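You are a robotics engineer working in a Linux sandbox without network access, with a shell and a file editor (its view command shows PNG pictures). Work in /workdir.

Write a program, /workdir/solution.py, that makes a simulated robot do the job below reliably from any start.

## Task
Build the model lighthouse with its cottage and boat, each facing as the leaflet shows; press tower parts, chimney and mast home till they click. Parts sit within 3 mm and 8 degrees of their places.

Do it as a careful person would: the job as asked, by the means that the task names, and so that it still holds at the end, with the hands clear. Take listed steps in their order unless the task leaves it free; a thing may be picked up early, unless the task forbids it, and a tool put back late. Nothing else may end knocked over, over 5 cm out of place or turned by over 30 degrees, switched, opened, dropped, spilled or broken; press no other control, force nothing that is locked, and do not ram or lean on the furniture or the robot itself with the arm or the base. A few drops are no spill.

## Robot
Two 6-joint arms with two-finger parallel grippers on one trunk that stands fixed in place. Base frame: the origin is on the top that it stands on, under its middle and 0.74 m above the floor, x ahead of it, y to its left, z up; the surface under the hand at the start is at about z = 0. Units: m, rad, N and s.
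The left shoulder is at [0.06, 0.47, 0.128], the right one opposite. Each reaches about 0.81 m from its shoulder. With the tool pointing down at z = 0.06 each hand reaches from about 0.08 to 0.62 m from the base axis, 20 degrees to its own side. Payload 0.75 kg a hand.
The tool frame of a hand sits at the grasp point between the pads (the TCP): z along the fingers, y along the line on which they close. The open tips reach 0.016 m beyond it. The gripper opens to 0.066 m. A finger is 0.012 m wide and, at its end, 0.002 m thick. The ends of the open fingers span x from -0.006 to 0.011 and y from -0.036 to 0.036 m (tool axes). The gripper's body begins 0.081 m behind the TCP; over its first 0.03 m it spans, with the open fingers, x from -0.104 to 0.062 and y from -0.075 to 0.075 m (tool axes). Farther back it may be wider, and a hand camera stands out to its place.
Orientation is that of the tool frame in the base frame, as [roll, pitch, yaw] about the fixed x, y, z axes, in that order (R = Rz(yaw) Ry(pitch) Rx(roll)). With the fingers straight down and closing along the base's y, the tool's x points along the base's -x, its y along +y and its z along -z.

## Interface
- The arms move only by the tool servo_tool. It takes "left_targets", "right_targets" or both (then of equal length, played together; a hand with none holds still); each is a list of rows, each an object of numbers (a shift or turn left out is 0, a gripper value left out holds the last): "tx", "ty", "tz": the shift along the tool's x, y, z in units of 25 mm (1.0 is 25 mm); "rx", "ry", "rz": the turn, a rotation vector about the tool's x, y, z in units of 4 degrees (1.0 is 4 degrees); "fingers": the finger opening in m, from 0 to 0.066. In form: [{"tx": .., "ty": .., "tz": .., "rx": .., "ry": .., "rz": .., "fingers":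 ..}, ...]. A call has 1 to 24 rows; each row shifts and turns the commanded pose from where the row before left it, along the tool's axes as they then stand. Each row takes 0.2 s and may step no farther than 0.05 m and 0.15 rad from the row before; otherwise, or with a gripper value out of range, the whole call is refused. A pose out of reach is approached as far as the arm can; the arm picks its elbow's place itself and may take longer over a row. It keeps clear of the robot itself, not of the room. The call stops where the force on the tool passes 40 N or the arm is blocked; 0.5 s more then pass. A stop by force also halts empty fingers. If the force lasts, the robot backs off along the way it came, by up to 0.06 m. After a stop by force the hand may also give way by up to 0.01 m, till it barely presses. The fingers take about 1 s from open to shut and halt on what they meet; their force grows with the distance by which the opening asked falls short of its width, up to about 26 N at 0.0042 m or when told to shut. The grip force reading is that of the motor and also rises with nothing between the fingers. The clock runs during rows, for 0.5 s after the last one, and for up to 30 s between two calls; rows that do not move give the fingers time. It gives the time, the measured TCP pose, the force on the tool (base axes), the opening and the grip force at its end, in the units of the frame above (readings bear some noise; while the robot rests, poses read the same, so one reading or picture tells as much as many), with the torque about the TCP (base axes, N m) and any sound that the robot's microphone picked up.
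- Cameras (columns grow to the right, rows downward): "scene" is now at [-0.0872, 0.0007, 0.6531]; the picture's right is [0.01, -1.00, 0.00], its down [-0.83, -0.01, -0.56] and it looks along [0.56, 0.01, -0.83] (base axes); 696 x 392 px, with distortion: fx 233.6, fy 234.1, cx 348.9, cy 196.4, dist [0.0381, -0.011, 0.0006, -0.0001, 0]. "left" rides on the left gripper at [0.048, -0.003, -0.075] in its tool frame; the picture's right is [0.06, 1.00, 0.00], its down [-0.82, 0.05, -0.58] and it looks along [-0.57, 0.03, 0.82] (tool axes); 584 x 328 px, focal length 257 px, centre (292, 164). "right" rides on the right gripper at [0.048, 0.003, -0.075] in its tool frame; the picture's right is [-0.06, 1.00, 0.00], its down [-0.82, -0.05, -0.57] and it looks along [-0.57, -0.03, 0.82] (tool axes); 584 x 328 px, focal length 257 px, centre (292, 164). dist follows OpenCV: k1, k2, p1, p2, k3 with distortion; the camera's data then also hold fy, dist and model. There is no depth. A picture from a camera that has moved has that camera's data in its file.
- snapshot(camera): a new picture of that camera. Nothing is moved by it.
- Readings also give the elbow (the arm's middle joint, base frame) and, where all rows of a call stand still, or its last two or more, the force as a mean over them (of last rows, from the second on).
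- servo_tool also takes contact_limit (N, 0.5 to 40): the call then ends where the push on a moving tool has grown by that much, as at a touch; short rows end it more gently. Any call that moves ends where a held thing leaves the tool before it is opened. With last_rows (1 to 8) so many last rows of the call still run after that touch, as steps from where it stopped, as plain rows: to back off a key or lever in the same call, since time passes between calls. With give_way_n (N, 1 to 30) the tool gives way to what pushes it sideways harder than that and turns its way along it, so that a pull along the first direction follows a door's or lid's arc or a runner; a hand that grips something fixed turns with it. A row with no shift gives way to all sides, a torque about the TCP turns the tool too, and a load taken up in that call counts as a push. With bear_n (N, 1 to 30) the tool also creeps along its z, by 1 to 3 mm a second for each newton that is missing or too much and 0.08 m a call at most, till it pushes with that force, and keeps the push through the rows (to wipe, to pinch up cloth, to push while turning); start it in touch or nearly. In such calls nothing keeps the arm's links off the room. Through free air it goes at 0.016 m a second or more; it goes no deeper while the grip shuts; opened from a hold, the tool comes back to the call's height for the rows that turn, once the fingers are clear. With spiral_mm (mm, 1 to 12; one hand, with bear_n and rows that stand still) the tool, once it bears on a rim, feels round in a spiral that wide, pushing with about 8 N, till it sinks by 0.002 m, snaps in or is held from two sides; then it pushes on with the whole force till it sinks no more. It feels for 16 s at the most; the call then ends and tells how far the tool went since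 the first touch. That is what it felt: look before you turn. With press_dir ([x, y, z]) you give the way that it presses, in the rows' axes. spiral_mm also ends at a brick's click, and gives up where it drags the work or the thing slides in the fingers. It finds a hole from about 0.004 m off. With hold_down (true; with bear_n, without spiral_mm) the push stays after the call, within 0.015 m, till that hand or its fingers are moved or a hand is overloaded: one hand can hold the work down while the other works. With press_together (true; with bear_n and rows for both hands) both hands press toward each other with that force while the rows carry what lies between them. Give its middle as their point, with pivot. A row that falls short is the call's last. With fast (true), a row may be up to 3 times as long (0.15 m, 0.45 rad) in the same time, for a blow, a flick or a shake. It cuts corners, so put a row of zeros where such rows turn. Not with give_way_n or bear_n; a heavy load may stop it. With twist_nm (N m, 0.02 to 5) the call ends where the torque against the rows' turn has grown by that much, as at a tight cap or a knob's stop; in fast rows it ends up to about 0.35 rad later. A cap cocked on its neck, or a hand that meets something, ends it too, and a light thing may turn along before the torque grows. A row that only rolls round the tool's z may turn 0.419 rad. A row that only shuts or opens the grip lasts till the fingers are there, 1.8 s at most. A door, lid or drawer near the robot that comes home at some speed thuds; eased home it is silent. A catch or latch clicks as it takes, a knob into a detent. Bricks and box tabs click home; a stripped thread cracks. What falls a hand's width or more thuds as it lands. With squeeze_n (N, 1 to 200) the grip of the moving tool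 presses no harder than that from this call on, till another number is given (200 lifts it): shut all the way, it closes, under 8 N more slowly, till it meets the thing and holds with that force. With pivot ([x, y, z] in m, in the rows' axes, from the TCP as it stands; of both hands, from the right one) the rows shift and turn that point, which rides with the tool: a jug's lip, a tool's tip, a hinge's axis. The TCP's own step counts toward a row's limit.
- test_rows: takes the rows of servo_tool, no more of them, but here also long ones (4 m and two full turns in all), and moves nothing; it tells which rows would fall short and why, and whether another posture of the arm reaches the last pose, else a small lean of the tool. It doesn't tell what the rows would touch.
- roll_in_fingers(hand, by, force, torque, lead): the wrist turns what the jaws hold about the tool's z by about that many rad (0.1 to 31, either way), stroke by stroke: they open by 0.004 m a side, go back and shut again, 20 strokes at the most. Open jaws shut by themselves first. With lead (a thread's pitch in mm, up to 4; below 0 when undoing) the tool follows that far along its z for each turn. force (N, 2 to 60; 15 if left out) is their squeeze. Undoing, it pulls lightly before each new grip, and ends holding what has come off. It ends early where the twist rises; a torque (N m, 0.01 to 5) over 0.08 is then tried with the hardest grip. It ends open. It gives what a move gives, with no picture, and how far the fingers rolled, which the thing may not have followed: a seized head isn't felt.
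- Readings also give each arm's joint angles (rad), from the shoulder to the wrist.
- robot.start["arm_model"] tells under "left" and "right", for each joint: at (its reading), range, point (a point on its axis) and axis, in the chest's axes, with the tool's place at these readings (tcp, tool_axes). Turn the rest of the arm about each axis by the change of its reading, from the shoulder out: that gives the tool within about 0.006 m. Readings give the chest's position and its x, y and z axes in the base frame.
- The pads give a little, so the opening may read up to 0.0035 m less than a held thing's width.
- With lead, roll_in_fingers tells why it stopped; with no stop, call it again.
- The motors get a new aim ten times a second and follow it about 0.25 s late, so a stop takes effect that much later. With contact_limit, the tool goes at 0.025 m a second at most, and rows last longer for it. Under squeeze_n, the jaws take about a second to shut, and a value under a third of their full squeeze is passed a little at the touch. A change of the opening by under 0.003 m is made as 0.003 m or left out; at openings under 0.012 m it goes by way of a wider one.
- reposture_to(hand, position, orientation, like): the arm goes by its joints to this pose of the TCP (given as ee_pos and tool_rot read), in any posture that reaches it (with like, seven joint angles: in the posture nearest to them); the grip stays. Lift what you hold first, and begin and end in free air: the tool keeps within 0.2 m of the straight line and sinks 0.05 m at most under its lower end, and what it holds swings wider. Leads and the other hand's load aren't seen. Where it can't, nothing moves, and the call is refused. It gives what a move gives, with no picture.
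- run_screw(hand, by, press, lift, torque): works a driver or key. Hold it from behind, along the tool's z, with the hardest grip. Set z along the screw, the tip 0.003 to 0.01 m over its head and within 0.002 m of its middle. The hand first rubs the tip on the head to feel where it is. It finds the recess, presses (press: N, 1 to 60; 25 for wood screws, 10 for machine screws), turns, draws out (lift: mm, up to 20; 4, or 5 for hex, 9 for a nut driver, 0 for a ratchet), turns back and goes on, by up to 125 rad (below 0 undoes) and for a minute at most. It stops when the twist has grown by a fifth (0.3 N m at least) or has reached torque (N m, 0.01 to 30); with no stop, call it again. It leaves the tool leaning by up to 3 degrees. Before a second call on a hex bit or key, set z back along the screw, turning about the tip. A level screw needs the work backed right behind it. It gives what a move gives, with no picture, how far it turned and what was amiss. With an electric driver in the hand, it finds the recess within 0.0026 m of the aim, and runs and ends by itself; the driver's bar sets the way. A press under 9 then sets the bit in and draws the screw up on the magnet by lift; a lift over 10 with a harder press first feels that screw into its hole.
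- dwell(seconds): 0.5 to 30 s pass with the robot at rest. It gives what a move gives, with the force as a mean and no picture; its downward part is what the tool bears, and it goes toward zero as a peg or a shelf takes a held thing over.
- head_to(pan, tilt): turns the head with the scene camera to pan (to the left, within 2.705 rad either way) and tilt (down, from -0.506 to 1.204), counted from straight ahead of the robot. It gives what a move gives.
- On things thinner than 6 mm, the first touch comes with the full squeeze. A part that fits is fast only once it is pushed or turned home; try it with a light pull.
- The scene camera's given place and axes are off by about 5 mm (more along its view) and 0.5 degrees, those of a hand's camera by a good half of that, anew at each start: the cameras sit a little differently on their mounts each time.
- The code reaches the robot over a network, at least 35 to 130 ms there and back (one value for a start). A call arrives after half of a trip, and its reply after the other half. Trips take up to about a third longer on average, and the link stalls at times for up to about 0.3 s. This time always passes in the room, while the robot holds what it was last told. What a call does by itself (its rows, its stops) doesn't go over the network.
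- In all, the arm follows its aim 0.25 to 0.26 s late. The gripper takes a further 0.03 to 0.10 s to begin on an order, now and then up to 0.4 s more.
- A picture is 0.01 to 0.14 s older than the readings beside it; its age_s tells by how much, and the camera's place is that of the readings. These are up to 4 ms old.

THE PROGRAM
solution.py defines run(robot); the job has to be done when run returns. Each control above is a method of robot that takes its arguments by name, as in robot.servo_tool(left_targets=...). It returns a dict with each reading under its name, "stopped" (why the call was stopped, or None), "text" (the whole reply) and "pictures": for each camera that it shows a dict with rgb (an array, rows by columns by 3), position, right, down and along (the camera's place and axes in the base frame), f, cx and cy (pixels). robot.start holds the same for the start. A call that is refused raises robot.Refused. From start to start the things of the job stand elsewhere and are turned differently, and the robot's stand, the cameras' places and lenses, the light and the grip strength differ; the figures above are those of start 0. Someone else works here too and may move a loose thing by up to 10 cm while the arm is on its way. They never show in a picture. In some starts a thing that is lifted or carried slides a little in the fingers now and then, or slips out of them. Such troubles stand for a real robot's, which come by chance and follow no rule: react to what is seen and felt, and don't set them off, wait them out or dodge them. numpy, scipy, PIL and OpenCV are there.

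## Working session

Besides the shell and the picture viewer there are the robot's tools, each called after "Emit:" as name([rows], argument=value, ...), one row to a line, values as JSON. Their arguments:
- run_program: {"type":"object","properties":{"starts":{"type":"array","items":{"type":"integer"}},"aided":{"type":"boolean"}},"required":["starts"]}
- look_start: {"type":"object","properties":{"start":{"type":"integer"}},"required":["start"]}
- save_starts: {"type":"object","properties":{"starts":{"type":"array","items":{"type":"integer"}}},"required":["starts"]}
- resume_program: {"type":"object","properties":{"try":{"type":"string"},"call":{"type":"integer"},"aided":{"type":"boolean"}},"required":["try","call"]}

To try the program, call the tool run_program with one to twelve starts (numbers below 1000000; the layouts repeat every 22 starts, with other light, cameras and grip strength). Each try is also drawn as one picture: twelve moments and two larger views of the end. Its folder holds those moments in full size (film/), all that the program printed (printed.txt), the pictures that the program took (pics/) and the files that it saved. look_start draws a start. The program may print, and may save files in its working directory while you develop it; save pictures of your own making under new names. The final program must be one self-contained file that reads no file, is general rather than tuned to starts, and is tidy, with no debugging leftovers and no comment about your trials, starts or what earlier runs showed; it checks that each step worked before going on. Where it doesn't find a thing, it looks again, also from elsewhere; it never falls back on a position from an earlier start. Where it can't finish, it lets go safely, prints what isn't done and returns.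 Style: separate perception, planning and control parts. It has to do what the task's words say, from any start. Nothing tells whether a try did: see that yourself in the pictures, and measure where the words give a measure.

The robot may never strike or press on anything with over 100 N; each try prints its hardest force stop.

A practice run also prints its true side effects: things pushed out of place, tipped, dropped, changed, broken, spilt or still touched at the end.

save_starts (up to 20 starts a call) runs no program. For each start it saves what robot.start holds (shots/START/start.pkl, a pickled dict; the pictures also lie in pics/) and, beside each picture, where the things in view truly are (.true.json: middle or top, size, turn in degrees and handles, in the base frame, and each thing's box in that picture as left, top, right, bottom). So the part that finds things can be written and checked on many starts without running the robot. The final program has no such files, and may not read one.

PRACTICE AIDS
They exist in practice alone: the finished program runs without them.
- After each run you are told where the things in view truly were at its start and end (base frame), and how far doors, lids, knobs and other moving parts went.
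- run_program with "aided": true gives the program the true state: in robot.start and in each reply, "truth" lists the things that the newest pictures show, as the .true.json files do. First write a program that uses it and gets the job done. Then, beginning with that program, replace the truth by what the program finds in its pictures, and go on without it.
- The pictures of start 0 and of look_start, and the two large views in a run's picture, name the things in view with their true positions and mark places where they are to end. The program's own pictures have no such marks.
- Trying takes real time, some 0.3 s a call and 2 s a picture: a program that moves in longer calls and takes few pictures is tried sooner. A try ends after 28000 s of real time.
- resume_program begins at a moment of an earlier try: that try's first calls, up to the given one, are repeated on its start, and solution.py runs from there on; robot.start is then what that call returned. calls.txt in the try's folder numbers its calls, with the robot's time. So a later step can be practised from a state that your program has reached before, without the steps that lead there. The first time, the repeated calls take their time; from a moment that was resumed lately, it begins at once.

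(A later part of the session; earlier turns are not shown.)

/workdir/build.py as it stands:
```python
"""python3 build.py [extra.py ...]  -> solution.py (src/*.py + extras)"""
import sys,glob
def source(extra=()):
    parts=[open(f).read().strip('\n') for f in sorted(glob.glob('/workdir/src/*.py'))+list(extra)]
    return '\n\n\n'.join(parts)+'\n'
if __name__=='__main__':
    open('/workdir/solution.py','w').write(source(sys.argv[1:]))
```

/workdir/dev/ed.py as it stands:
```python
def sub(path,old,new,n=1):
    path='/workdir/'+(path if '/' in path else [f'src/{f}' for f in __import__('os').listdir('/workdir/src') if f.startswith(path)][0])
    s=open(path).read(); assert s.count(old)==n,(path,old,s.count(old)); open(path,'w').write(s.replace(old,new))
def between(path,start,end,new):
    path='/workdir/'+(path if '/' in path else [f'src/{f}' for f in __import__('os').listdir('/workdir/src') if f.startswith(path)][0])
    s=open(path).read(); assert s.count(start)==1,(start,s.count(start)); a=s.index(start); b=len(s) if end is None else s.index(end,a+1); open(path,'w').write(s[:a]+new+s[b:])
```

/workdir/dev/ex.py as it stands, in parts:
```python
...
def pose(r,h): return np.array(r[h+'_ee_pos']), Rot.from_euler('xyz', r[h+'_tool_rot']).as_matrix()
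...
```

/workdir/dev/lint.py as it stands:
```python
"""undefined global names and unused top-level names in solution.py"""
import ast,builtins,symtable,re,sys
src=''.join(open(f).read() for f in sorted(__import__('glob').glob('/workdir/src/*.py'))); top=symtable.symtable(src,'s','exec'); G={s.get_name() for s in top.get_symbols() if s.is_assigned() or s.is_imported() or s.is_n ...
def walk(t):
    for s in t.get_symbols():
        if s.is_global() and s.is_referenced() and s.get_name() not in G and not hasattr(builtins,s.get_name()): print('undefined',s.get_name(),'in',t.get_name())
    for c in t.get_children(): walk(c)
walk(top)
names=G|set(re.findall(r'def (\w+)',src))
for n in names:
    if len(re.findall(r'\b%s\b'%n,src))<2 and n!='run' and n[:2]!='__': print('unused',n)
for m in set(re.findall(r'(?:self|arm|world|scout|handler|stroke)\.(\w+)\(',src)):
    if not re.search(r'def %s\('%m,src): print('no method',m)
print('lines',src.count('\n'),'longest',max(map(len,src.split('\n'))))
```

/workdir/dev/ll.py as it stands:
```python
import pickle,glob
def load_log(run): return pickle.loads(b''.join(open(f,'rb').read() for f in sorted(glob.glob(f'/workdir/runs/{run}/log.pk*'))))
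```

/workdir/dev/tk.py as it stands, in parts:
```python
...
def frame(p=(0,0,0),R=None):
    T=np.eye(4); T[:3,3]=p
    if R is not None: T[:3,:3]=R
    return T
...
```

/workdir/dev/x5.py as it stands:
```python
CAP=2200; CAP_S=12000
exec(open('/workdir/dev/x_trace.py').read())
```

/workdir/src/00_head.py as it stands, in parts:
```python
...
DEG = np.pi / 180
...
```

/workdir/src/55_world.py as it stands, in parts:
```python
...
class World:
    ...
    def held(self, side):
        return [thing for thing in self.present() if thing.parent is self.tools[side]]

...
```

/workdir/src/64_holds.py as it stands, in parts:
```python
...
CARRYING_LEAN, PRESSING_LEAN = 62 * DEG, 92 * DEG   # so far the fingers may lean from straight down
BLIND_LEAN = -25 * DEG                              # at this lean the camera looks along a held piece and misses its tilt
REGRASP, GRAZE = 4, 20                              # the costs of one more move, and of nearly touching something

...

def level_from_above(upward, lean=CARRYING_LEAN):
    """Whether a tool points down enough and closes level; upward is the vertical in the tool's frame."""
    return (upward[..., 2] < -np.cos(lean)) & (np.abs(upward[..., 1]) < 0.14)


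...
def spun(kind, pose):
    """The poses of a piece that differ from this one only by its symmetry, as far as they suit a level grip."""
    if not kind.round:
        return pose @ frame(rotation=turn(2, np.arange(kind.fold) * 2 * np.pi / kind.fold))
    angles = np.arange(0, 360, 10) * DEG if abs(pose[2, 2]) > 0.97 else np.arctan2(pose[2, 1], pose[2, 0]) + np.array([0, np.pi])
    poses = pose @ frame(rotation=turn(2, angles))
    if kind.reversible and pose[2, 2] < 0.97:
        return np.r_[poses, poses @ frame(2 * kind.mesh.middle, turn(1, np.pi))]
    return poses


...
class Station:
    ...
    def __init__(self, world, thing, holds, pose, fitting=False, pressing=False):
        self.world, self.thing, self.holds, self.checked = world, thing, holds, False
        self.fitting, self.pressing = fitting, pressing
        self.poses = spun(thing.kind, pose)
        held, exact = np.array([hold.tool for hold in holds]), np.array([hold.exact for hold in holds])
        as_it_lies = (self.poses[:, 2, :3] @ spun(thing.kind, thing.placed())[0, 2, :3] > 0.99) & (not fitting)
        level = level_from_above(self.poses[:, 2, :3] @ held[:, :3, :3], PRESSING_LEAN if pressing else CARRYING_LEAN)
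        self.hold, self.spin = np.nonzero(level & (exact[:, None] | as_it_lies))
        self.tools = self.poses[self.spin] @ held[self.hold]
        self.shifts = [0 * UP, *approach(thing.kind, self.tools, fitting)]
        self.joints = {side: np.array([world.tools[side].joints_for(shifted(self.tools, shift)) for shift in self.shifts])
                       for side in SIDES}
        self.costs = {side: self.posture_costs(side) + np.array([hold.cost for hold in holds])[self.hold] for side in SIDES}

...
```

```bash
sleep 120; cat /tmp/p_a.txt /tmp/p_b.txt; cat /workdir/dev/x_trace.py; cat /workdir/dev/t65.py; cat /workdir/dev/x9.py
```

```text
0 foot R20 | widered R20 | wideite R20 | narrred R25 | narrite R30 | gall R30 | beac R35 | glas R35 | dome R35 | cott L30 | roof L30 | chim LL20 | boat L45 | whee L50 | mast L25
1 foot R15 | widered R20 | wideite R25 | narrred R25 | narrite R30 | gall R30 | beac R35 | glas R35 | dome R35 | cott L30 | roof L25 | chim LL40 27s | boat L25 | whee L30 | mast L25
2 foot R15 | widered R20 | wideite R20 | narrred R20 | narrite R20 | gall R25 | beac R30 | glas R30 | dome R30 | cott L30 e0.70 | roof L35 | chim L50 | boat L55 e0.63 | whee L60 e0.61 r1.1 | mast L30
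3 foot R20 | widered R20 | wideite R20 | narrred R25 | narrite R25 | gall R30 | beac R30 | glas R35 | dome R35 | cott L20 | roof L30 | chim L45 | boat LL50 32s | whee L50 e0.67 | mast L30
11 foot R15 | widered R20 | wideite R20 | narrred R25 | narrite R25 | gall R30 | beac R30 | glas R35 | dome R35 | cott L25 | roof L35 | chim L55 r1.2 | boat L45 e0.66 | whee L50 e0.66 | mast L30
12 foot R15 | widered R20 | wideite R20 | narrred R25 | narrite R30 | gall R30 | beac R35 | glas R35 | dome R35 | cott L30 | roof L30 | chim L60 r-1.5 | boat LL45 17s | whee L45 | mast L25
13 foot R25 | widered R30 | wideite R30 | narrred R35 | narrite R40 | gall R40 | beac R40 | glas R45 | dome R45 | cott LR40 | roof LR45 | chim lR50 | boat LR'30 27s | whee LR25 | mast LR30
14 foot R20 | widered R20 | wideite R25 | narrred R25 | narrite R30 | gall R30 | beac R35 | glas R35 | dome R35 | cott L35 | roof L30 | chim L60 r1.4 | boat LL40 25s | whee L45 | mast L25
15 foot R20 | widered R20 | wideite R30 | narrred R25 | narrite R30 | gall R35 | beac R35 | glas R40 | dome R40 | cott LR35 | roof L55 e0.61 | chim lL45 17s | boat L'45 | whee L'45 e0.59 | mast L40
16 foot R15 | widered R20 | wideite R20 | narrred R20 | narrite R20 | gall R25 | beac R25 | glas R30 | dome R30 | cott (53 e0.62)lR20 | roof L30 | chim L45 | boat LL40 27s | whee L40 | mast L30
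17 foot R25 | widered R25 | wideite R30 | narrred R35 | narrite R35 | gall R40 | beac R40 | glas R45 | dome R45 | cott LR30 | roof L55 e0.64 | chim lR40 | boat LR20 22s | whee L45 | mast L30 e0.62
# tracing wrapper round the real program: log.txt (details), short prints, overlay pictures v###.jpg, checkpoints ck####.pkl
exec(open('/workdir/dev/aid.py').read())
import sys,pickle,time,traceback,os,io
LOG=open('log.txt','w',buffering=1)
def log(*a): print(*a,file=LOG)
CAP=globals().get('CAP',1700); CAP_S=globals().get('CAP_S',4000); T0=time.time(); RESUME=globals().get('RESUME'); HOOK=globals().get('HOOK'); FIX=globals().get('FIX')
class Spy:
    def __init__(s,robot):
        s.robot,s.start,s.Refused,s.truth,s.n,s.log=robot,robot.start,robot.Refused,{},0,[]; s.see(robot.start)
    def see(s,r):
        for t in r.get('truth') or []:
            if t['name'] in TRUE: s.truth[TRUE[t['name']]]=dict(t,n=s.n)
    def __getattr__(s,name):
        def call(**kw):
            if s.n>CAP or time.time()-T0>CAP_S: raise SystemError('dev cap')
            try: r=getattr(s.robot,name)(**kw)
            except s.Refused as e: log('REFUSED',s.n,name,e); s.log.append((name,kw,None)); raise
            s.n+=1; s.see(r); s.log.append((name,kw,{k:v for k,v in r.items() if k!='text'} if KEEP else None))
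            if r.get('stopped') or r.get('heard'): log('  !!',s.n,(r.get('stopped') or '')[:150],r.get('heard',''))
            return r
        return call
KEEP=True; SPY=None
class Pk(pickle.Pickler):
    def persistent_id(s,o):
        if isinstance(o,Kind): return 'kind:'+o.name
        if isinstance(o,Spy): return 'robot:'
        if isinstance(o,type) and globals().get(o.__name__) is o and o.__name__ not in('Counter','Rotation'): return 'class:'+o.__name__
class Upk(pickle.Unpickler):
    def persistent_load(s,p):
        a,b=p.split(':'); return KINDS[b] if a=='kind' else SPY if a=='robot' else globals()[b]
JOB=[]
def checkpoint(job):
    JOB[:]=[job]
    with open('ck%04d.pkl'%SPY.n,'wb') as f: Pk(f).dump(job)
def short(n): return n if ' ' not in n else ''.join(x[0] for x in n.split())
def wrap_method(cls,name,before=None,after=None):
    f=getattr(cls,name)
    def g(self,*a,**k):
        if before: before(self,*a,**k)
        r=f(self,*a,**k)
        if after: after(self,r,*a,**k)
        return r
    setattr(cls,name,g)
def true_rel(w,name):
    """error of the estimate, judged from the island"""
    T=SPY.truth
    if name not in T or T[name]['n']!=SPY.n or 'island' not in T: return ''
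    k=KINDS[name]; P=inverse(w.things['island'].placed())@w.things[name].placed(); Q=inverse(true_pose(T['island']))
    e=apply(P,k.mesh.middle)-apply(Q,T[name]['centre'])
    if isinstance(w.things[name].parent,Tool) and k.on!='island' and k.on in T and T[k.on]['n']==SPY.n and w.things[k.on].home:
        e=e-(apply(inverse(w.things['island'].placed()),w.things[k.on].middle())-apply(Q,T[k.on]['centre']))
    return ' err[%s]'%' '.join('%.1f'%v for v in true_pose(T['island'])[:3,:3]@e/MM)+(' yaw %.0f'%np.degrees(wrap(heading(P)-heading(Q)-T[name]['yaw']*DEG)))*(not k.round)+' tilt %d/%.0f'%(T[name]['tilt'],np.degrees(np.arccos(np.clip(P[2,2],-1,1))))
FOCUS=[None]
def after_look(s,shot,arm,things,shifted=()):
    w=s.world; f=FOCUS[0]
    log('  look',SPY.n,arm.side[0],' '.join('%s %.2f%s'%(short(k)[:5],v,'!'*(w.things[k] in shot.absent)) for k,v in shot.qualities.items()),true_rel(w,f.name) if f is not None and not f.lost else '')
    B=w.bodies(); cv2.imwrite('v%04d.jpg'%SPY.n,label(draw(shot.view,B,[i for i,t in enumerate(w.present()) if t.name in shot.qualities],s=1.5),'%d %s'%(SPY.n,f.name if f else '')),[1,88])
wrap_method(Scout,'look',after=after_look)
def state(arm,tag):
    r=arm.reply; s=arm.side; f=FOCUS[0]; w=arm.world; x=''
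    if f is not None and f.parent is arm.tool and w.knows(f.kind.on):
        m=w.misfit(f); d=m[:3]/MM
        if norm(d)<60: x=' rel[%.1f %.1f %.1f] tilt %.1f'%(*d,norm(m[3:5])/DEG)
    h=JOB[0].handler if JOB else None
    if isinstance(h,Presser) and norm(h.miss())<.03: x=' rel[%.1f %.1f %.1f]'%tuple(h.miss()/MM)
    log('   ',SPY.n,tag,'e[%.1f %.1f %.1f]'%tuple(arm.error()/MM),'lag',' '.join('%d'%v for v in (arm.commanded()-arm.tool.joints)*1e3),'F %.0f %.0f %.0f'%tuple(r[s+'_contact_force']),'op %.1f'%(r[s+'_opening']/MM),x)
wrap_method(Arm,'creep',after=lambda a,r,*x,**k:state(a,'creep' if k.get('upright',True) else 'lower'))
wrap_method(Arm,'command_to',after=lambda a,r,*x:state(a,'cmd') if sys._getframe(2).f_code.co_name not in('creep','send') else 0)
wrap_method(Arm,'grip',after=lambda a,r,*x:state(a,'grip'))
wrap_method(Arm,'travel',after=lambda a,r,*x:state(a,'travel'))
def begin(tag):
    def f(h,*a):
        FOCUS[0]=h.thing; m=h.move; T=(m.source if tag=='pick' else m.target)@m.hold.tool
        log('==',SPY.n,tag,h.thing.name,m.side,'top' if isinstance(h,Presser) else 'exact' if m.hold.exact else 'pinch','w%.0f'%(m.hold.width/MM),'lean %.0f'%np.degrees(np.arctan2(-T[2,0],-T[2,2])),'at',T[:3,3].round(3),'q',h.arm.tool.joints_for(T).round(2))
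    return f
for nm in('grasp','fit','set_down'): wrap_method(Handler,nm,before=begin('pick' if nm=='grasp' else nm))
wrap_method(Handler,'back_off',before=lambda h:log('==',SPY.n,'back off'))
wrap_method(Handler,'press',after=lambda h,r,*a:log('  pressed',h.miss()/MM))
wrap_method(World,'sits',after=lambda w,r,t,*a:0 if a else log('  sits',t.name,r,six(w.misfit(t))))
wrap_method(Scout,'accept',before=lambda s,t:log('  accept',six(s.world.misfit(t)),'owed',s.world.undone(t)))
def ins(s,t): FOCUS[0]=t; log('==',SPY.n,'inspect',t.name)
wrap_method(Scout,'inspect',before=ins,after=lambda s,r,t:log('  examined',t.examined,six(s.world.misfit(t))))
wrap_method(Stroke,'push',after=lambda s,r,f,b,*a:state(s.arm,('press%d' if sys._getframe(2).f_code.co_name=='press' else 'lower%d')%f))
wrap_method(Stroke,'lift',after=lambda s,r,f:state(s.arm,'lift'))
def ex(s,t,*a): FOCUS[0]=t; log('==',SPY.n,'examine',t.name,t.middle().round(3))
wrap_method(Scout,'examine',before=ex,after=lambda s,r,t,*a:log('  examined',t.examined,true_rel(s.world,t.name) if t.examined else ''))
def se(s,*a):
    m=[k.name for k in PARTS if not s.world.knows(k.name)]
    if m: log('==',SPY.n,'search',m)
wrap_method(Scout,'search',before=se)
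wrap_method(Scout,'survey_table',before=lambda s:log('==',SPY.n,'survey_table'))
wrap_method(Job,'step',before=lambda j,k:checkpoint(j))
wrap_method(Job,'press_again',before=lambda j,t:log('==',SPY.n,'press again',t.name))
wrap_method(Scout,'review',before=lambda s:log('==',SPY.n,'review'))
_identify=identify
def identify(*a):
    r=_identify(*a); log('  identified',' '.join('%s %.2f'%(short(t.name),v) for t,v in r.items())); return r
_recognise=recognise
def recognise(w,v,t,p):
    r=_recognise(w,v,t,p); log('  recognised %.2f'%r,not t.lost); return r
_facings=facings
def facings(*a):
    P,sc=_facings(*a); far=np.abs(wrap((np.arange(len(sc))-sc.argmax())*2*np.pi/len(sc)))>.22; log('  facings best',sc.argmax(),'margin %.0f'%-sc[far].max()); return P,sc
_init=Trouble.__init__
def init(self,*a): _init(self,*a); log('TROUBLE',SPY.n,str(self)[:200])
Trouble.__init__=init
if RESUME:
    def _resume(job,robot):
        job.__dict__.update(Upk(open('/workdir/runs/%s/ck%04d.pkl'%RESUME,'rb')).load().__dict__); SPY.n=RESUME[1]; job.prepare=lambda:job.__dict__.pop('prepare'); FIX and FIX(job)
    Job.__init__=_resume
if HOOK: HOOK()
_run=run
def run(robot):
    global SPY,T0
    SPY=Spy(robot); t=T0=time.time()
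    try: _run(SPY)
    except Exception: log(traceback.format_exc()); print(traceback.format_exc()[-300:])
    finally:
        print('calls',SPY.n,'real %.0f'%(time.time()-t))
        if KEEP:
            b=pickle.dumps((SPY.start,SPY.log))
            for i in range(0,len(b),35000000): open('log.pk%02d'%(i//35000000),'wb').write(b[i:i+35000000])
"""replays logged replies from a checkpoint through the present code till the calls differ. t65 run ck ncalls"""
import sys,os,glob
os.makedirs('/tmp/rp',exist_ok=True); os.chdir('/tmp/rp'); [os.remove(f) for f in glob.glob('*.jpg')]
for _f in sorted(glob.glob('/workdir/src/*.py')): exec(compile(open(_f).read(),_f,'exec'))
from ll import load_log
run_,c,cnt=sys.argv[1],int(sys.argv[2]),int(sys.argv[3]); ST,LL=load_log(run_); LL=[l for l in LL if l[2] is not None]
RESUME=(run_,c); CAP=c+cnt
def FIX(job):
    for t in job.world.things.values(): t.__dict__.setdefault('clarity',1.)
exec(open('/workdir/dev/x_trace.py').read()); KEEP=False
class Fake:
    start=ST; i=c
    class Refused(Exception): pass
    def __getattr__(s,name):
        def call(**k):
            if LL[s.i][0]!=name or (name=='snapshot' and k!=LL[s.i][1]): raise SystemError('diverged at %d'%s.i)
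            s.i+=1; return LL[s.i-1][2]
        return call
Job.wind_up=lambda s:0
import contextlib
with contextlib.redirect_stdout(io.StringIO()): run(Fake())
print(''.join(l[:150].rstrip()+'\n' for l in open('log.txt') if l.split() and (l.split()[0] in('look','==','examined','sits','TROUBLE','recognised') or 'Error' in l.split()[0])))
RESUME=('032_start8',1349); CAP=1600; CAP_S=1800
def FIX(job):
    for t in job.world.things.values(): t.faced=False; t.faintest=POOR_FIT/(1+t.kind.mesh.clear)
    pend=job.pending
    job.__class__.pending=lambda s,f=job.__class__.pending:[k for k in f(s) if k.name=='chimney']
    Scout.review=lambda s:0
exec(open('/workdir/dev/x_trace.py').read())
```

```bash
cat /tmp/p_a.txt /tmp/p_b.txt | sed -e 's/foot.*dome/dome/' ; pgrep -af t16
```

```text
0 dome R35 | cott L30 | roof L30 | chim LL20 | boat L45 | whee L50 | mast L25
1 dome R35 | cott L30 | roof L25 | chim LL40 27s | boat L25 | whee L30 | mast L25
2 dome R30 | cott L30 e0.70 | roof L35 | chim L50 | boat L55 e0.63 | whee L60 e0.61 r1.1 | mast L30
3 dome R35 | cott L20 | roof L30 | chim L45 | boat LL50 32s | whee L50 e0.67 | mast L30
4 dome R45 | cott LR40 20s | roof lR40 18s | chim *LlL50 27s | boat LL'35 65s | whee LR25 | mast L30 e0.56
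5 dome R35 | cott L30 | roof L30 | chim LL40 19s | boat L35 e0.63 | whee L45 | mast L25
6 dome R45 | cott L20 | roof L20 | chim L45 | boat L35 | whee L35 | mast L20
7 dome R35 | cott L25 | roof L25 | chim lL45 20s | boat L25 | whee L30 | mast L20
8 dome R50 | cott LL45 | roof L45 | chim L60 r1.2 | boat L-10 | whee L20 | mast L30
9 dome R35 | cott L35 | roof LL35 | chim lL45 16s | boat LR'40 12s | whee LR'35 24s | mast LR30 e0.56
10 dome R35 | cott LL30 | roof LL30 | chim lL45 18s | boat LL45 31s | whee L45 | mast L30
11 dome R35 | cott L25 | roof L35 | chim L55 r1.2 | boat L45 e0.66 | whee L50 e0.66 | mast L30
12 dome R35 | cott L30 | roof L30 | chim L60 r-1.5 | boat LL45 17s | whee L45 | mast L25
13 dome R45 | cott LR40 | roof LR45 | chim lR50 | boat LR'30 27s | whee LR25 | mast LR30
14 dome R35 | cott L35 | roof L30 | chim L60 r1.4 | boat LL40 25s | whee L45 | mast L25
15 dome R40 | cott LR35 | roof L55 e0.61 | chim lL45 17s | boat L'45 | whee L'45 e0.59 | mast L40
16 dome R30 | cott (53 e0.62)lR20 | roof L30 | chim L45 | boat LL40 27s | whee L40 | mast L30
17 dome R45 | cott LR30 | roof L55 e0.64 | chim lR40 | boat LR20 22s | whee L45 | mast L30 e0.62
18 dome R55 | cott L25 | roof L40 | chim L60 r-1.5 | boat L0 | whee L20 | mast L20
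19 dome R35 | cott L30 | roof L30 | chim (47 e0.65)lL40 14s | boat LL'30 21s | whee L'35 | mast L30
20 dome R40 | cott L35 | roof L35 | chim L60 r1.3 | boat LR'40 11s | whee LR'35 | mast LR55 e0.62
21 dome R35 | cott LL25 | roof L25 | chim lR45 15s | boat L30 | whee L30 | mast L25
```

```bash
cd /workdir/dev; export OMP_NUM_THREADS=1 OPENBLAS_NUM_THREADS=1; cat t37.py; (timeout 500 python3 t37.py $(seq 0 21) > /tmp/t37.txt 2>&1 &); timeout 400 python3 t65.py 037_start20 1823 8; timeout 100 python3 t65.py 037_start4 47 45 | tail -22; cat /tmp/t37.txt
```

```text
from t17 import *
for n in map(int,sys.argv[1:]):
    w,T=setup(n); out=[]
    for k in PARTS:
        seat=seat_of(w,k); w.belief.attach(w.put(k.name,k,seat,spread(MM,DEG)),w.things[k.on],spread(0,0))
        if k.clicks:
            m=plan_press(w,w.things[k.name],top_holds(k))
            if m is None: out.append('FAIL'); continue
            P=m.target@m.hold.tool; q=w.tools[m.side].joints_for(P)
            out.append('%s%d/%.0f'%(m.side[0],round(lean_of(P)),norm(yielding(m.side,q,-20*UP))*1e3))
    print(n,' '.join(out),flush=True)
== 1823 inspect wheelhouse
  look 1826 r islan 0.73 boat 0.74 mast 0.75 cotta 0.80 roof 0.73 chimn 0.85
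  look 1831 l islan 0.87 boat 0.60 wheel 0.75 mast 0.59 st 0.94 cotta 0.83 roof 0.79  err[0.1 -0.4 -0.1] yaw -90 tilt 14/13
  examined True [0.5 0.2 2.4 | 1.8 -12.6 -1.5]
  sits wheelhouse False [0.5 0.2 2.4 | 1.8 -12.6 -1.5]
== 1831 press again wheelhouse
TROUBLE 1831 no arm can get at the wheelhouse to press it
  sits wheelhouse False [0.5 0.2 2.4 | 1.8 -12.6 -1.5]
TROUBLE 1831 no arm can bring the wheelhouse to its place
== 1831 inspect wheelhouse
SystemError: dev cap

== 47 examine foot [ 0.453 -0.281  0.029]
  look 52 r islan 0.70 st 0.83 glass 0.90 dome 0.76 nrr 0.85  err[-2.9 -4.0 0.1] yaw -1 tilt 0/0
  recognised 0.71 True
  look 56 r st 0.96 glass 0.55 dome 0.78 galle 0.61  err[-3.0 -4.1 0.7] yaw 127 tilt 0/0
  recognised 0.66 True
  look 61 r islan 0.84 st 0.86 glass 0.60  err[-2.5 -2.4 0.9] yaw -8 tilt 0/0
  examined True  err[-2.6 -3.8 0.4] yaw -1 tilt 0/0
== 61 pick foot right exact w56 lean 25 at [ 0.452 -0.282  0.03 ] q [ 0.56  0.66  1.33 -0.23  1.54  2.71]
  look 67 r st 0.93 glass 0.57 nrr 0.72 galle 0.64 foot 0.59  err[-2.8 -3.6 0.5] yaw -5 tilt 0/0
  look 70 r st 0.88 glass 0.48 nrr 0.77 galle 0.54 foot 0.56  err[-2.8 -3.7 0.6] yaw -5 tilt 0/0
  look 74 r st 0.78 glass 0.48 nrr 0.88 foot 0.60  err[-2.9 -3.8 0.4] yaw -5 tilt 0/0
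  look 79 r glass 0.57 foot 0.66  err[-3.0 -3.9 0.2] yaw -5 tilt 0/0
  look 87 r foot 0.66  err[-2.8 -4.5 -0.1] yaw -4 tilt 1/0
== 87 fit foot right exact w56 lean 25 at [0.472 0.021 0.054] q [ 0.84  0.86  0.87  0.17  1.01 -0.52]
  look 91 r foot 0.62 islan 0.72  err[0.1 -1.8 0.7] yaw -5 tilt 0/0
SystemError: dev cap

0 r20/40 r25/42 r30/43 r30/43 r35/44 r40/45 r40/45 r45/46 l25/42 l30/45
1 r20/40 r25/42 r30/43 r30/43 r35/44 r40/45 r40/45 r45/46 l25/41 l25/43
2 r15/38 r15/38 r20/39 r25/40 r30/42 r30/42 r35/43 r40/44 l30/45 l35/47
3 r20/40 r25/41 r25/41 r30/43 r35/44 r35/44 r40/45 r45/47 l25/42 l30/45
4 l25/42 l25/42 l30/44 l35/45 l40/46 l40/46 l45/48 l50/49 r15/38 r-10/31
5 r20/40 r25/42 r30/43 r30/43 r35/44 r40/45 r40/45 r45/46 l25/42 l30/45
6 r30/44 r30/44 r35/46 r40/47 r45/48 r45/48 r50/50 r50/49 l20/40 l25/42
7 r20/40 r20/40 r25/41 r30/42 r35/44 r35/44 r40/45 r45/46 l20/40 l20/41
8 r35/47 r40/48 r40/48 r45/49 r50/50 r50/50 r55/51 r60/52 r20/40 l15/39
9 r20/41 r25/42 r30/43 r35/44 r35/44 r40/46 r45/47 r45/47 l40/51 r40/49
10 r20/40 r20/40 r25/41 r30/42 r35/44 r35/44 r40/45 r45/46 l30/44 l30/45
11 r20/40 r25/41 r25/41 r30/43 r35/44 r35/44 r40/45 r45/47 l30/44 l30/45
12 r20/40 r25/42 r30/43 r30/43 r35/44 r40/45 r40/45 r45/46 l25/42 l30/45
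13 l20/40 l20/40 l25/41 l30/42 l35/43 l35/43 l40/45 l45/46 r45/56 r30/45
14 r20/41 r25/42 r30/43 r30/43 r35/44 r40/46 r45/47 r45/47 l30/44 l30/45
15 r20/41 r25/42 r30/43 r35/45 r40/46 r40/46 r45/47 r45/47 l40/49 l45/51
16 r10/36 r15/37 r20/39 r25/40 r30/41 r30/41 r35/42 r40/44 l30/44 l30/45
17 l25/42 l25/42 l30/43 l35/45 l40/46 l40/46 l45/47 l50/49 r15/38 r-10/31
18 r40/49 l45/50 r45/50 r50/52 r55/53 r55/53 r60/54 r60/54 l25/42 l10/35
19 r20/40 r20/40 r25/41 r30/42 r35/44 r35/44 r40/45 r45/46 l30/44 l35/47
20 l25/42 l30/44 l30/44 l35/45 l40/46 l40/46 l45/47 l50/48 l40/52 r45/51
21 r20/40 r20/40 r25/41 r30/42 r35/44 r35/44 r40/45 r45/46 l20/40 l20/41
```

```bash
cd /workdir; cat > /tmp/e1.py <<'EOF'
from ed import *
sub('64','''def level_from_above(upward, lean=CARRYING_LEAN):
    """Whether a tool points down enough and closes level; upward is the vertical in the tool's frame."""
    return (upward[..., 2] < -np.cos(lean)) & (np.abs(upward[..., 1]) < 0.14)
''','''def level_from_above(upward, lean=CARRYING_LEAN, roll=8 * DEG):
    """Whether a tool points down enough and closes about level; upward is the vertical in the tool's frame."""
    return (upward[..., 2] < -np.cos(lean)) & (np.abs(upward[..., 1]) < np.sin(roll))


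def standing(pose):
    return abs(pose[2, 2]) > np.cos(ASKEW)
''')
sub('64','''REGRASP, GRAZE = 4, 20 ''','''ASKEW = 32 * DEG                                    # so far the fingers may tilt with a piece that stands crooked
REGRASP, GRAZE = 4, 20 ''')
sub('64','''DEG if abs(pose[2, 2]) > 0.97 else np.arctan2''','''DEG if standing(pose) else np.arctan2''')
sub('64','''    if kind.reversible and pose[2, 2] < 0.97:''','''    if kind.reversible and pose[2, 2] < np.cos(ASKEW):''')
sub('64','''        level = level_from_above(self.poses[:, 2, :3] @ held[:, :3, :3], PRESSING_LEAN if pressing else CARRYING_LEAN)
''','''        level = level_from_above(self.poses[:, 2, :3] @ held[:, :3, :3], PRESSING_LEAN if pressing else CARRYING_LEAN,
                                 ASKEW if standing(pose) else 8 * DEG)
''')
EOF
PYTHONPATH=dev python3 /tmp/e1.py; cd dev; export OMP_NUM_THREADS=1 OPENBLAS_NUM_THREADS=1; timeout 400 python3 t65.py 037_start20 1823 9 | tail -6;  timeout 400 python3 t65.py 037_start18 504 14 | tail -8; cat t17.py t52.py
```

```text
  examined True [0.5 0.2 2.4 | 1.8 -12.6 -1.5]
  sits wheelhouse False [0.5 0.2 2.4 | 1.8 -12.6 -1.5]
== 1831 press again wheelhouse
== 1831 pick wheelhouse right top w0 lean -49 at [ 0.578 -0.046  0.069] q [0.52 0.99 0.74 0.81 1.06 1.49]
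SystemError: dev cap

== 504 inspect gallery
  look 507 r nwr 0.72 nrr 0.97 wwr 0.92
  look 513 l nwr 0.87 galle 0.35 nrr 0.97 wwr 0.78 st 0.89  err[-0.9 -2.8 5.1] tilt 23/16
  examined True [-1.7 -0.5 8.3 | -17.3 14.2 -0.2]
== 513 pick gallery left exact w54 lean 52 at [0.563 0.009 0.234] q [0.7  0.59 0.97 0.26 0.61 0.14]
SystemError: diverged at 514

from pal import *
def seat_of(w,kind): return w.things[kind.on].placed()@frame(np.array(kind.seat)*MM)
def lean_of(T): return np.degrees(np.arctan2(-T[...,2,0],-T[...,2,2]))
def setup(n):
    s,T=load(n); w=seeded(s,T); g=w.ground
    X,Y=np.mgrid[:g.shape[0],:g.shape[1]]*g.CELL+g.low[:,None,None]; g.inland=np.minimum(.73-X,.6-abs(Y)); g.room=np.maximum(np.hypot(X-.33,Y+.62)-.13,0)
    f=f'/workdir/dev/fix{n}.pkl'
    if os.path.exists(f):
        for nm,P in pickle.load(open(f,'rb')).items(): w.put(nm,KINDS['tray' if 'tray' in nm else nm],P,spread(MM,DEG))
    return w,T
if __name__=='__main__':
  for a in sys.argv[1:]:
    n,name=a.split(':'); w,T=setup(int(n))
    for k in PARTS:
        seat=seat_of(w,k)
        if k.name==name: break
        w.put(k.name,k,seat,spread(MM,DEG))
    th=w.things[name]; H=exact_holds(k)+pinches(k,th.placed()); out=a
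    for st in (Station(w,th,H,th.placed()),Station(w,th,H,seat,True)):
        out+='\n   '+('seat' if st.fitting else 'from')+str(st.poses[0][:3,3])
        for ph in range(2):
            for side in SIDES:
                c=st.costs[side]; ok=np.isfinite(c)
                if ok.any(): i=c.argmin(); out+=' %s %s n%d best %.0f lean %d az %d;'%('chk' if ph else 'ik',side[0],ok.sum(),c[i],lean_of(st.tools[i]),np.degrees(heading(st.tools[i]))+180)
            if not ph: st.check()
    print(out)
exec(open('/workdir/dev/lib.py').read())
for a in sys.argv[1:]:
    run,n,name=a.split(':'); job=ck(run,int(n)); w=job.world; th=w.things[name]; out=a
    for i in range(6):
        t=time.time()
        try: m=plan_move(w,th)
        except Trouble as e: print(e); break
        qs=[w.tools[m.side].joints_for(P@m.hold.tool) for P in (m.source,m.target)]
        print(a,m.thing.name,m.side,'exact' if m.hold.exact else 'pinch',m.source[:3,3].round(3),'->',m.target[:3,3].round(3),'lean %d %d'%tuple(lean_of(P@m.hold.tool) for P in (m.source,m.target)),qs[0].round(2),qs[1].round(2),'%.0fs'%(time.time()-t))
        if m.final: break
        w.put(m.thing.name,m.thing.kind,m.target,spread(MM,DEG))
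```

```bash
cd /workdir; sed -i 's/CAP=2200/CAP=3000/' dev/x5.py; python3 dev/lint.py; python3 build.py dev/x5.py; df -h /workdir | tail -1; du -sh runs
```

```text
unused heading
unused wrap
lines 2811 longest 150
/dev/vda        252G  6.4G   75G   8% /
4.1G	runs
```

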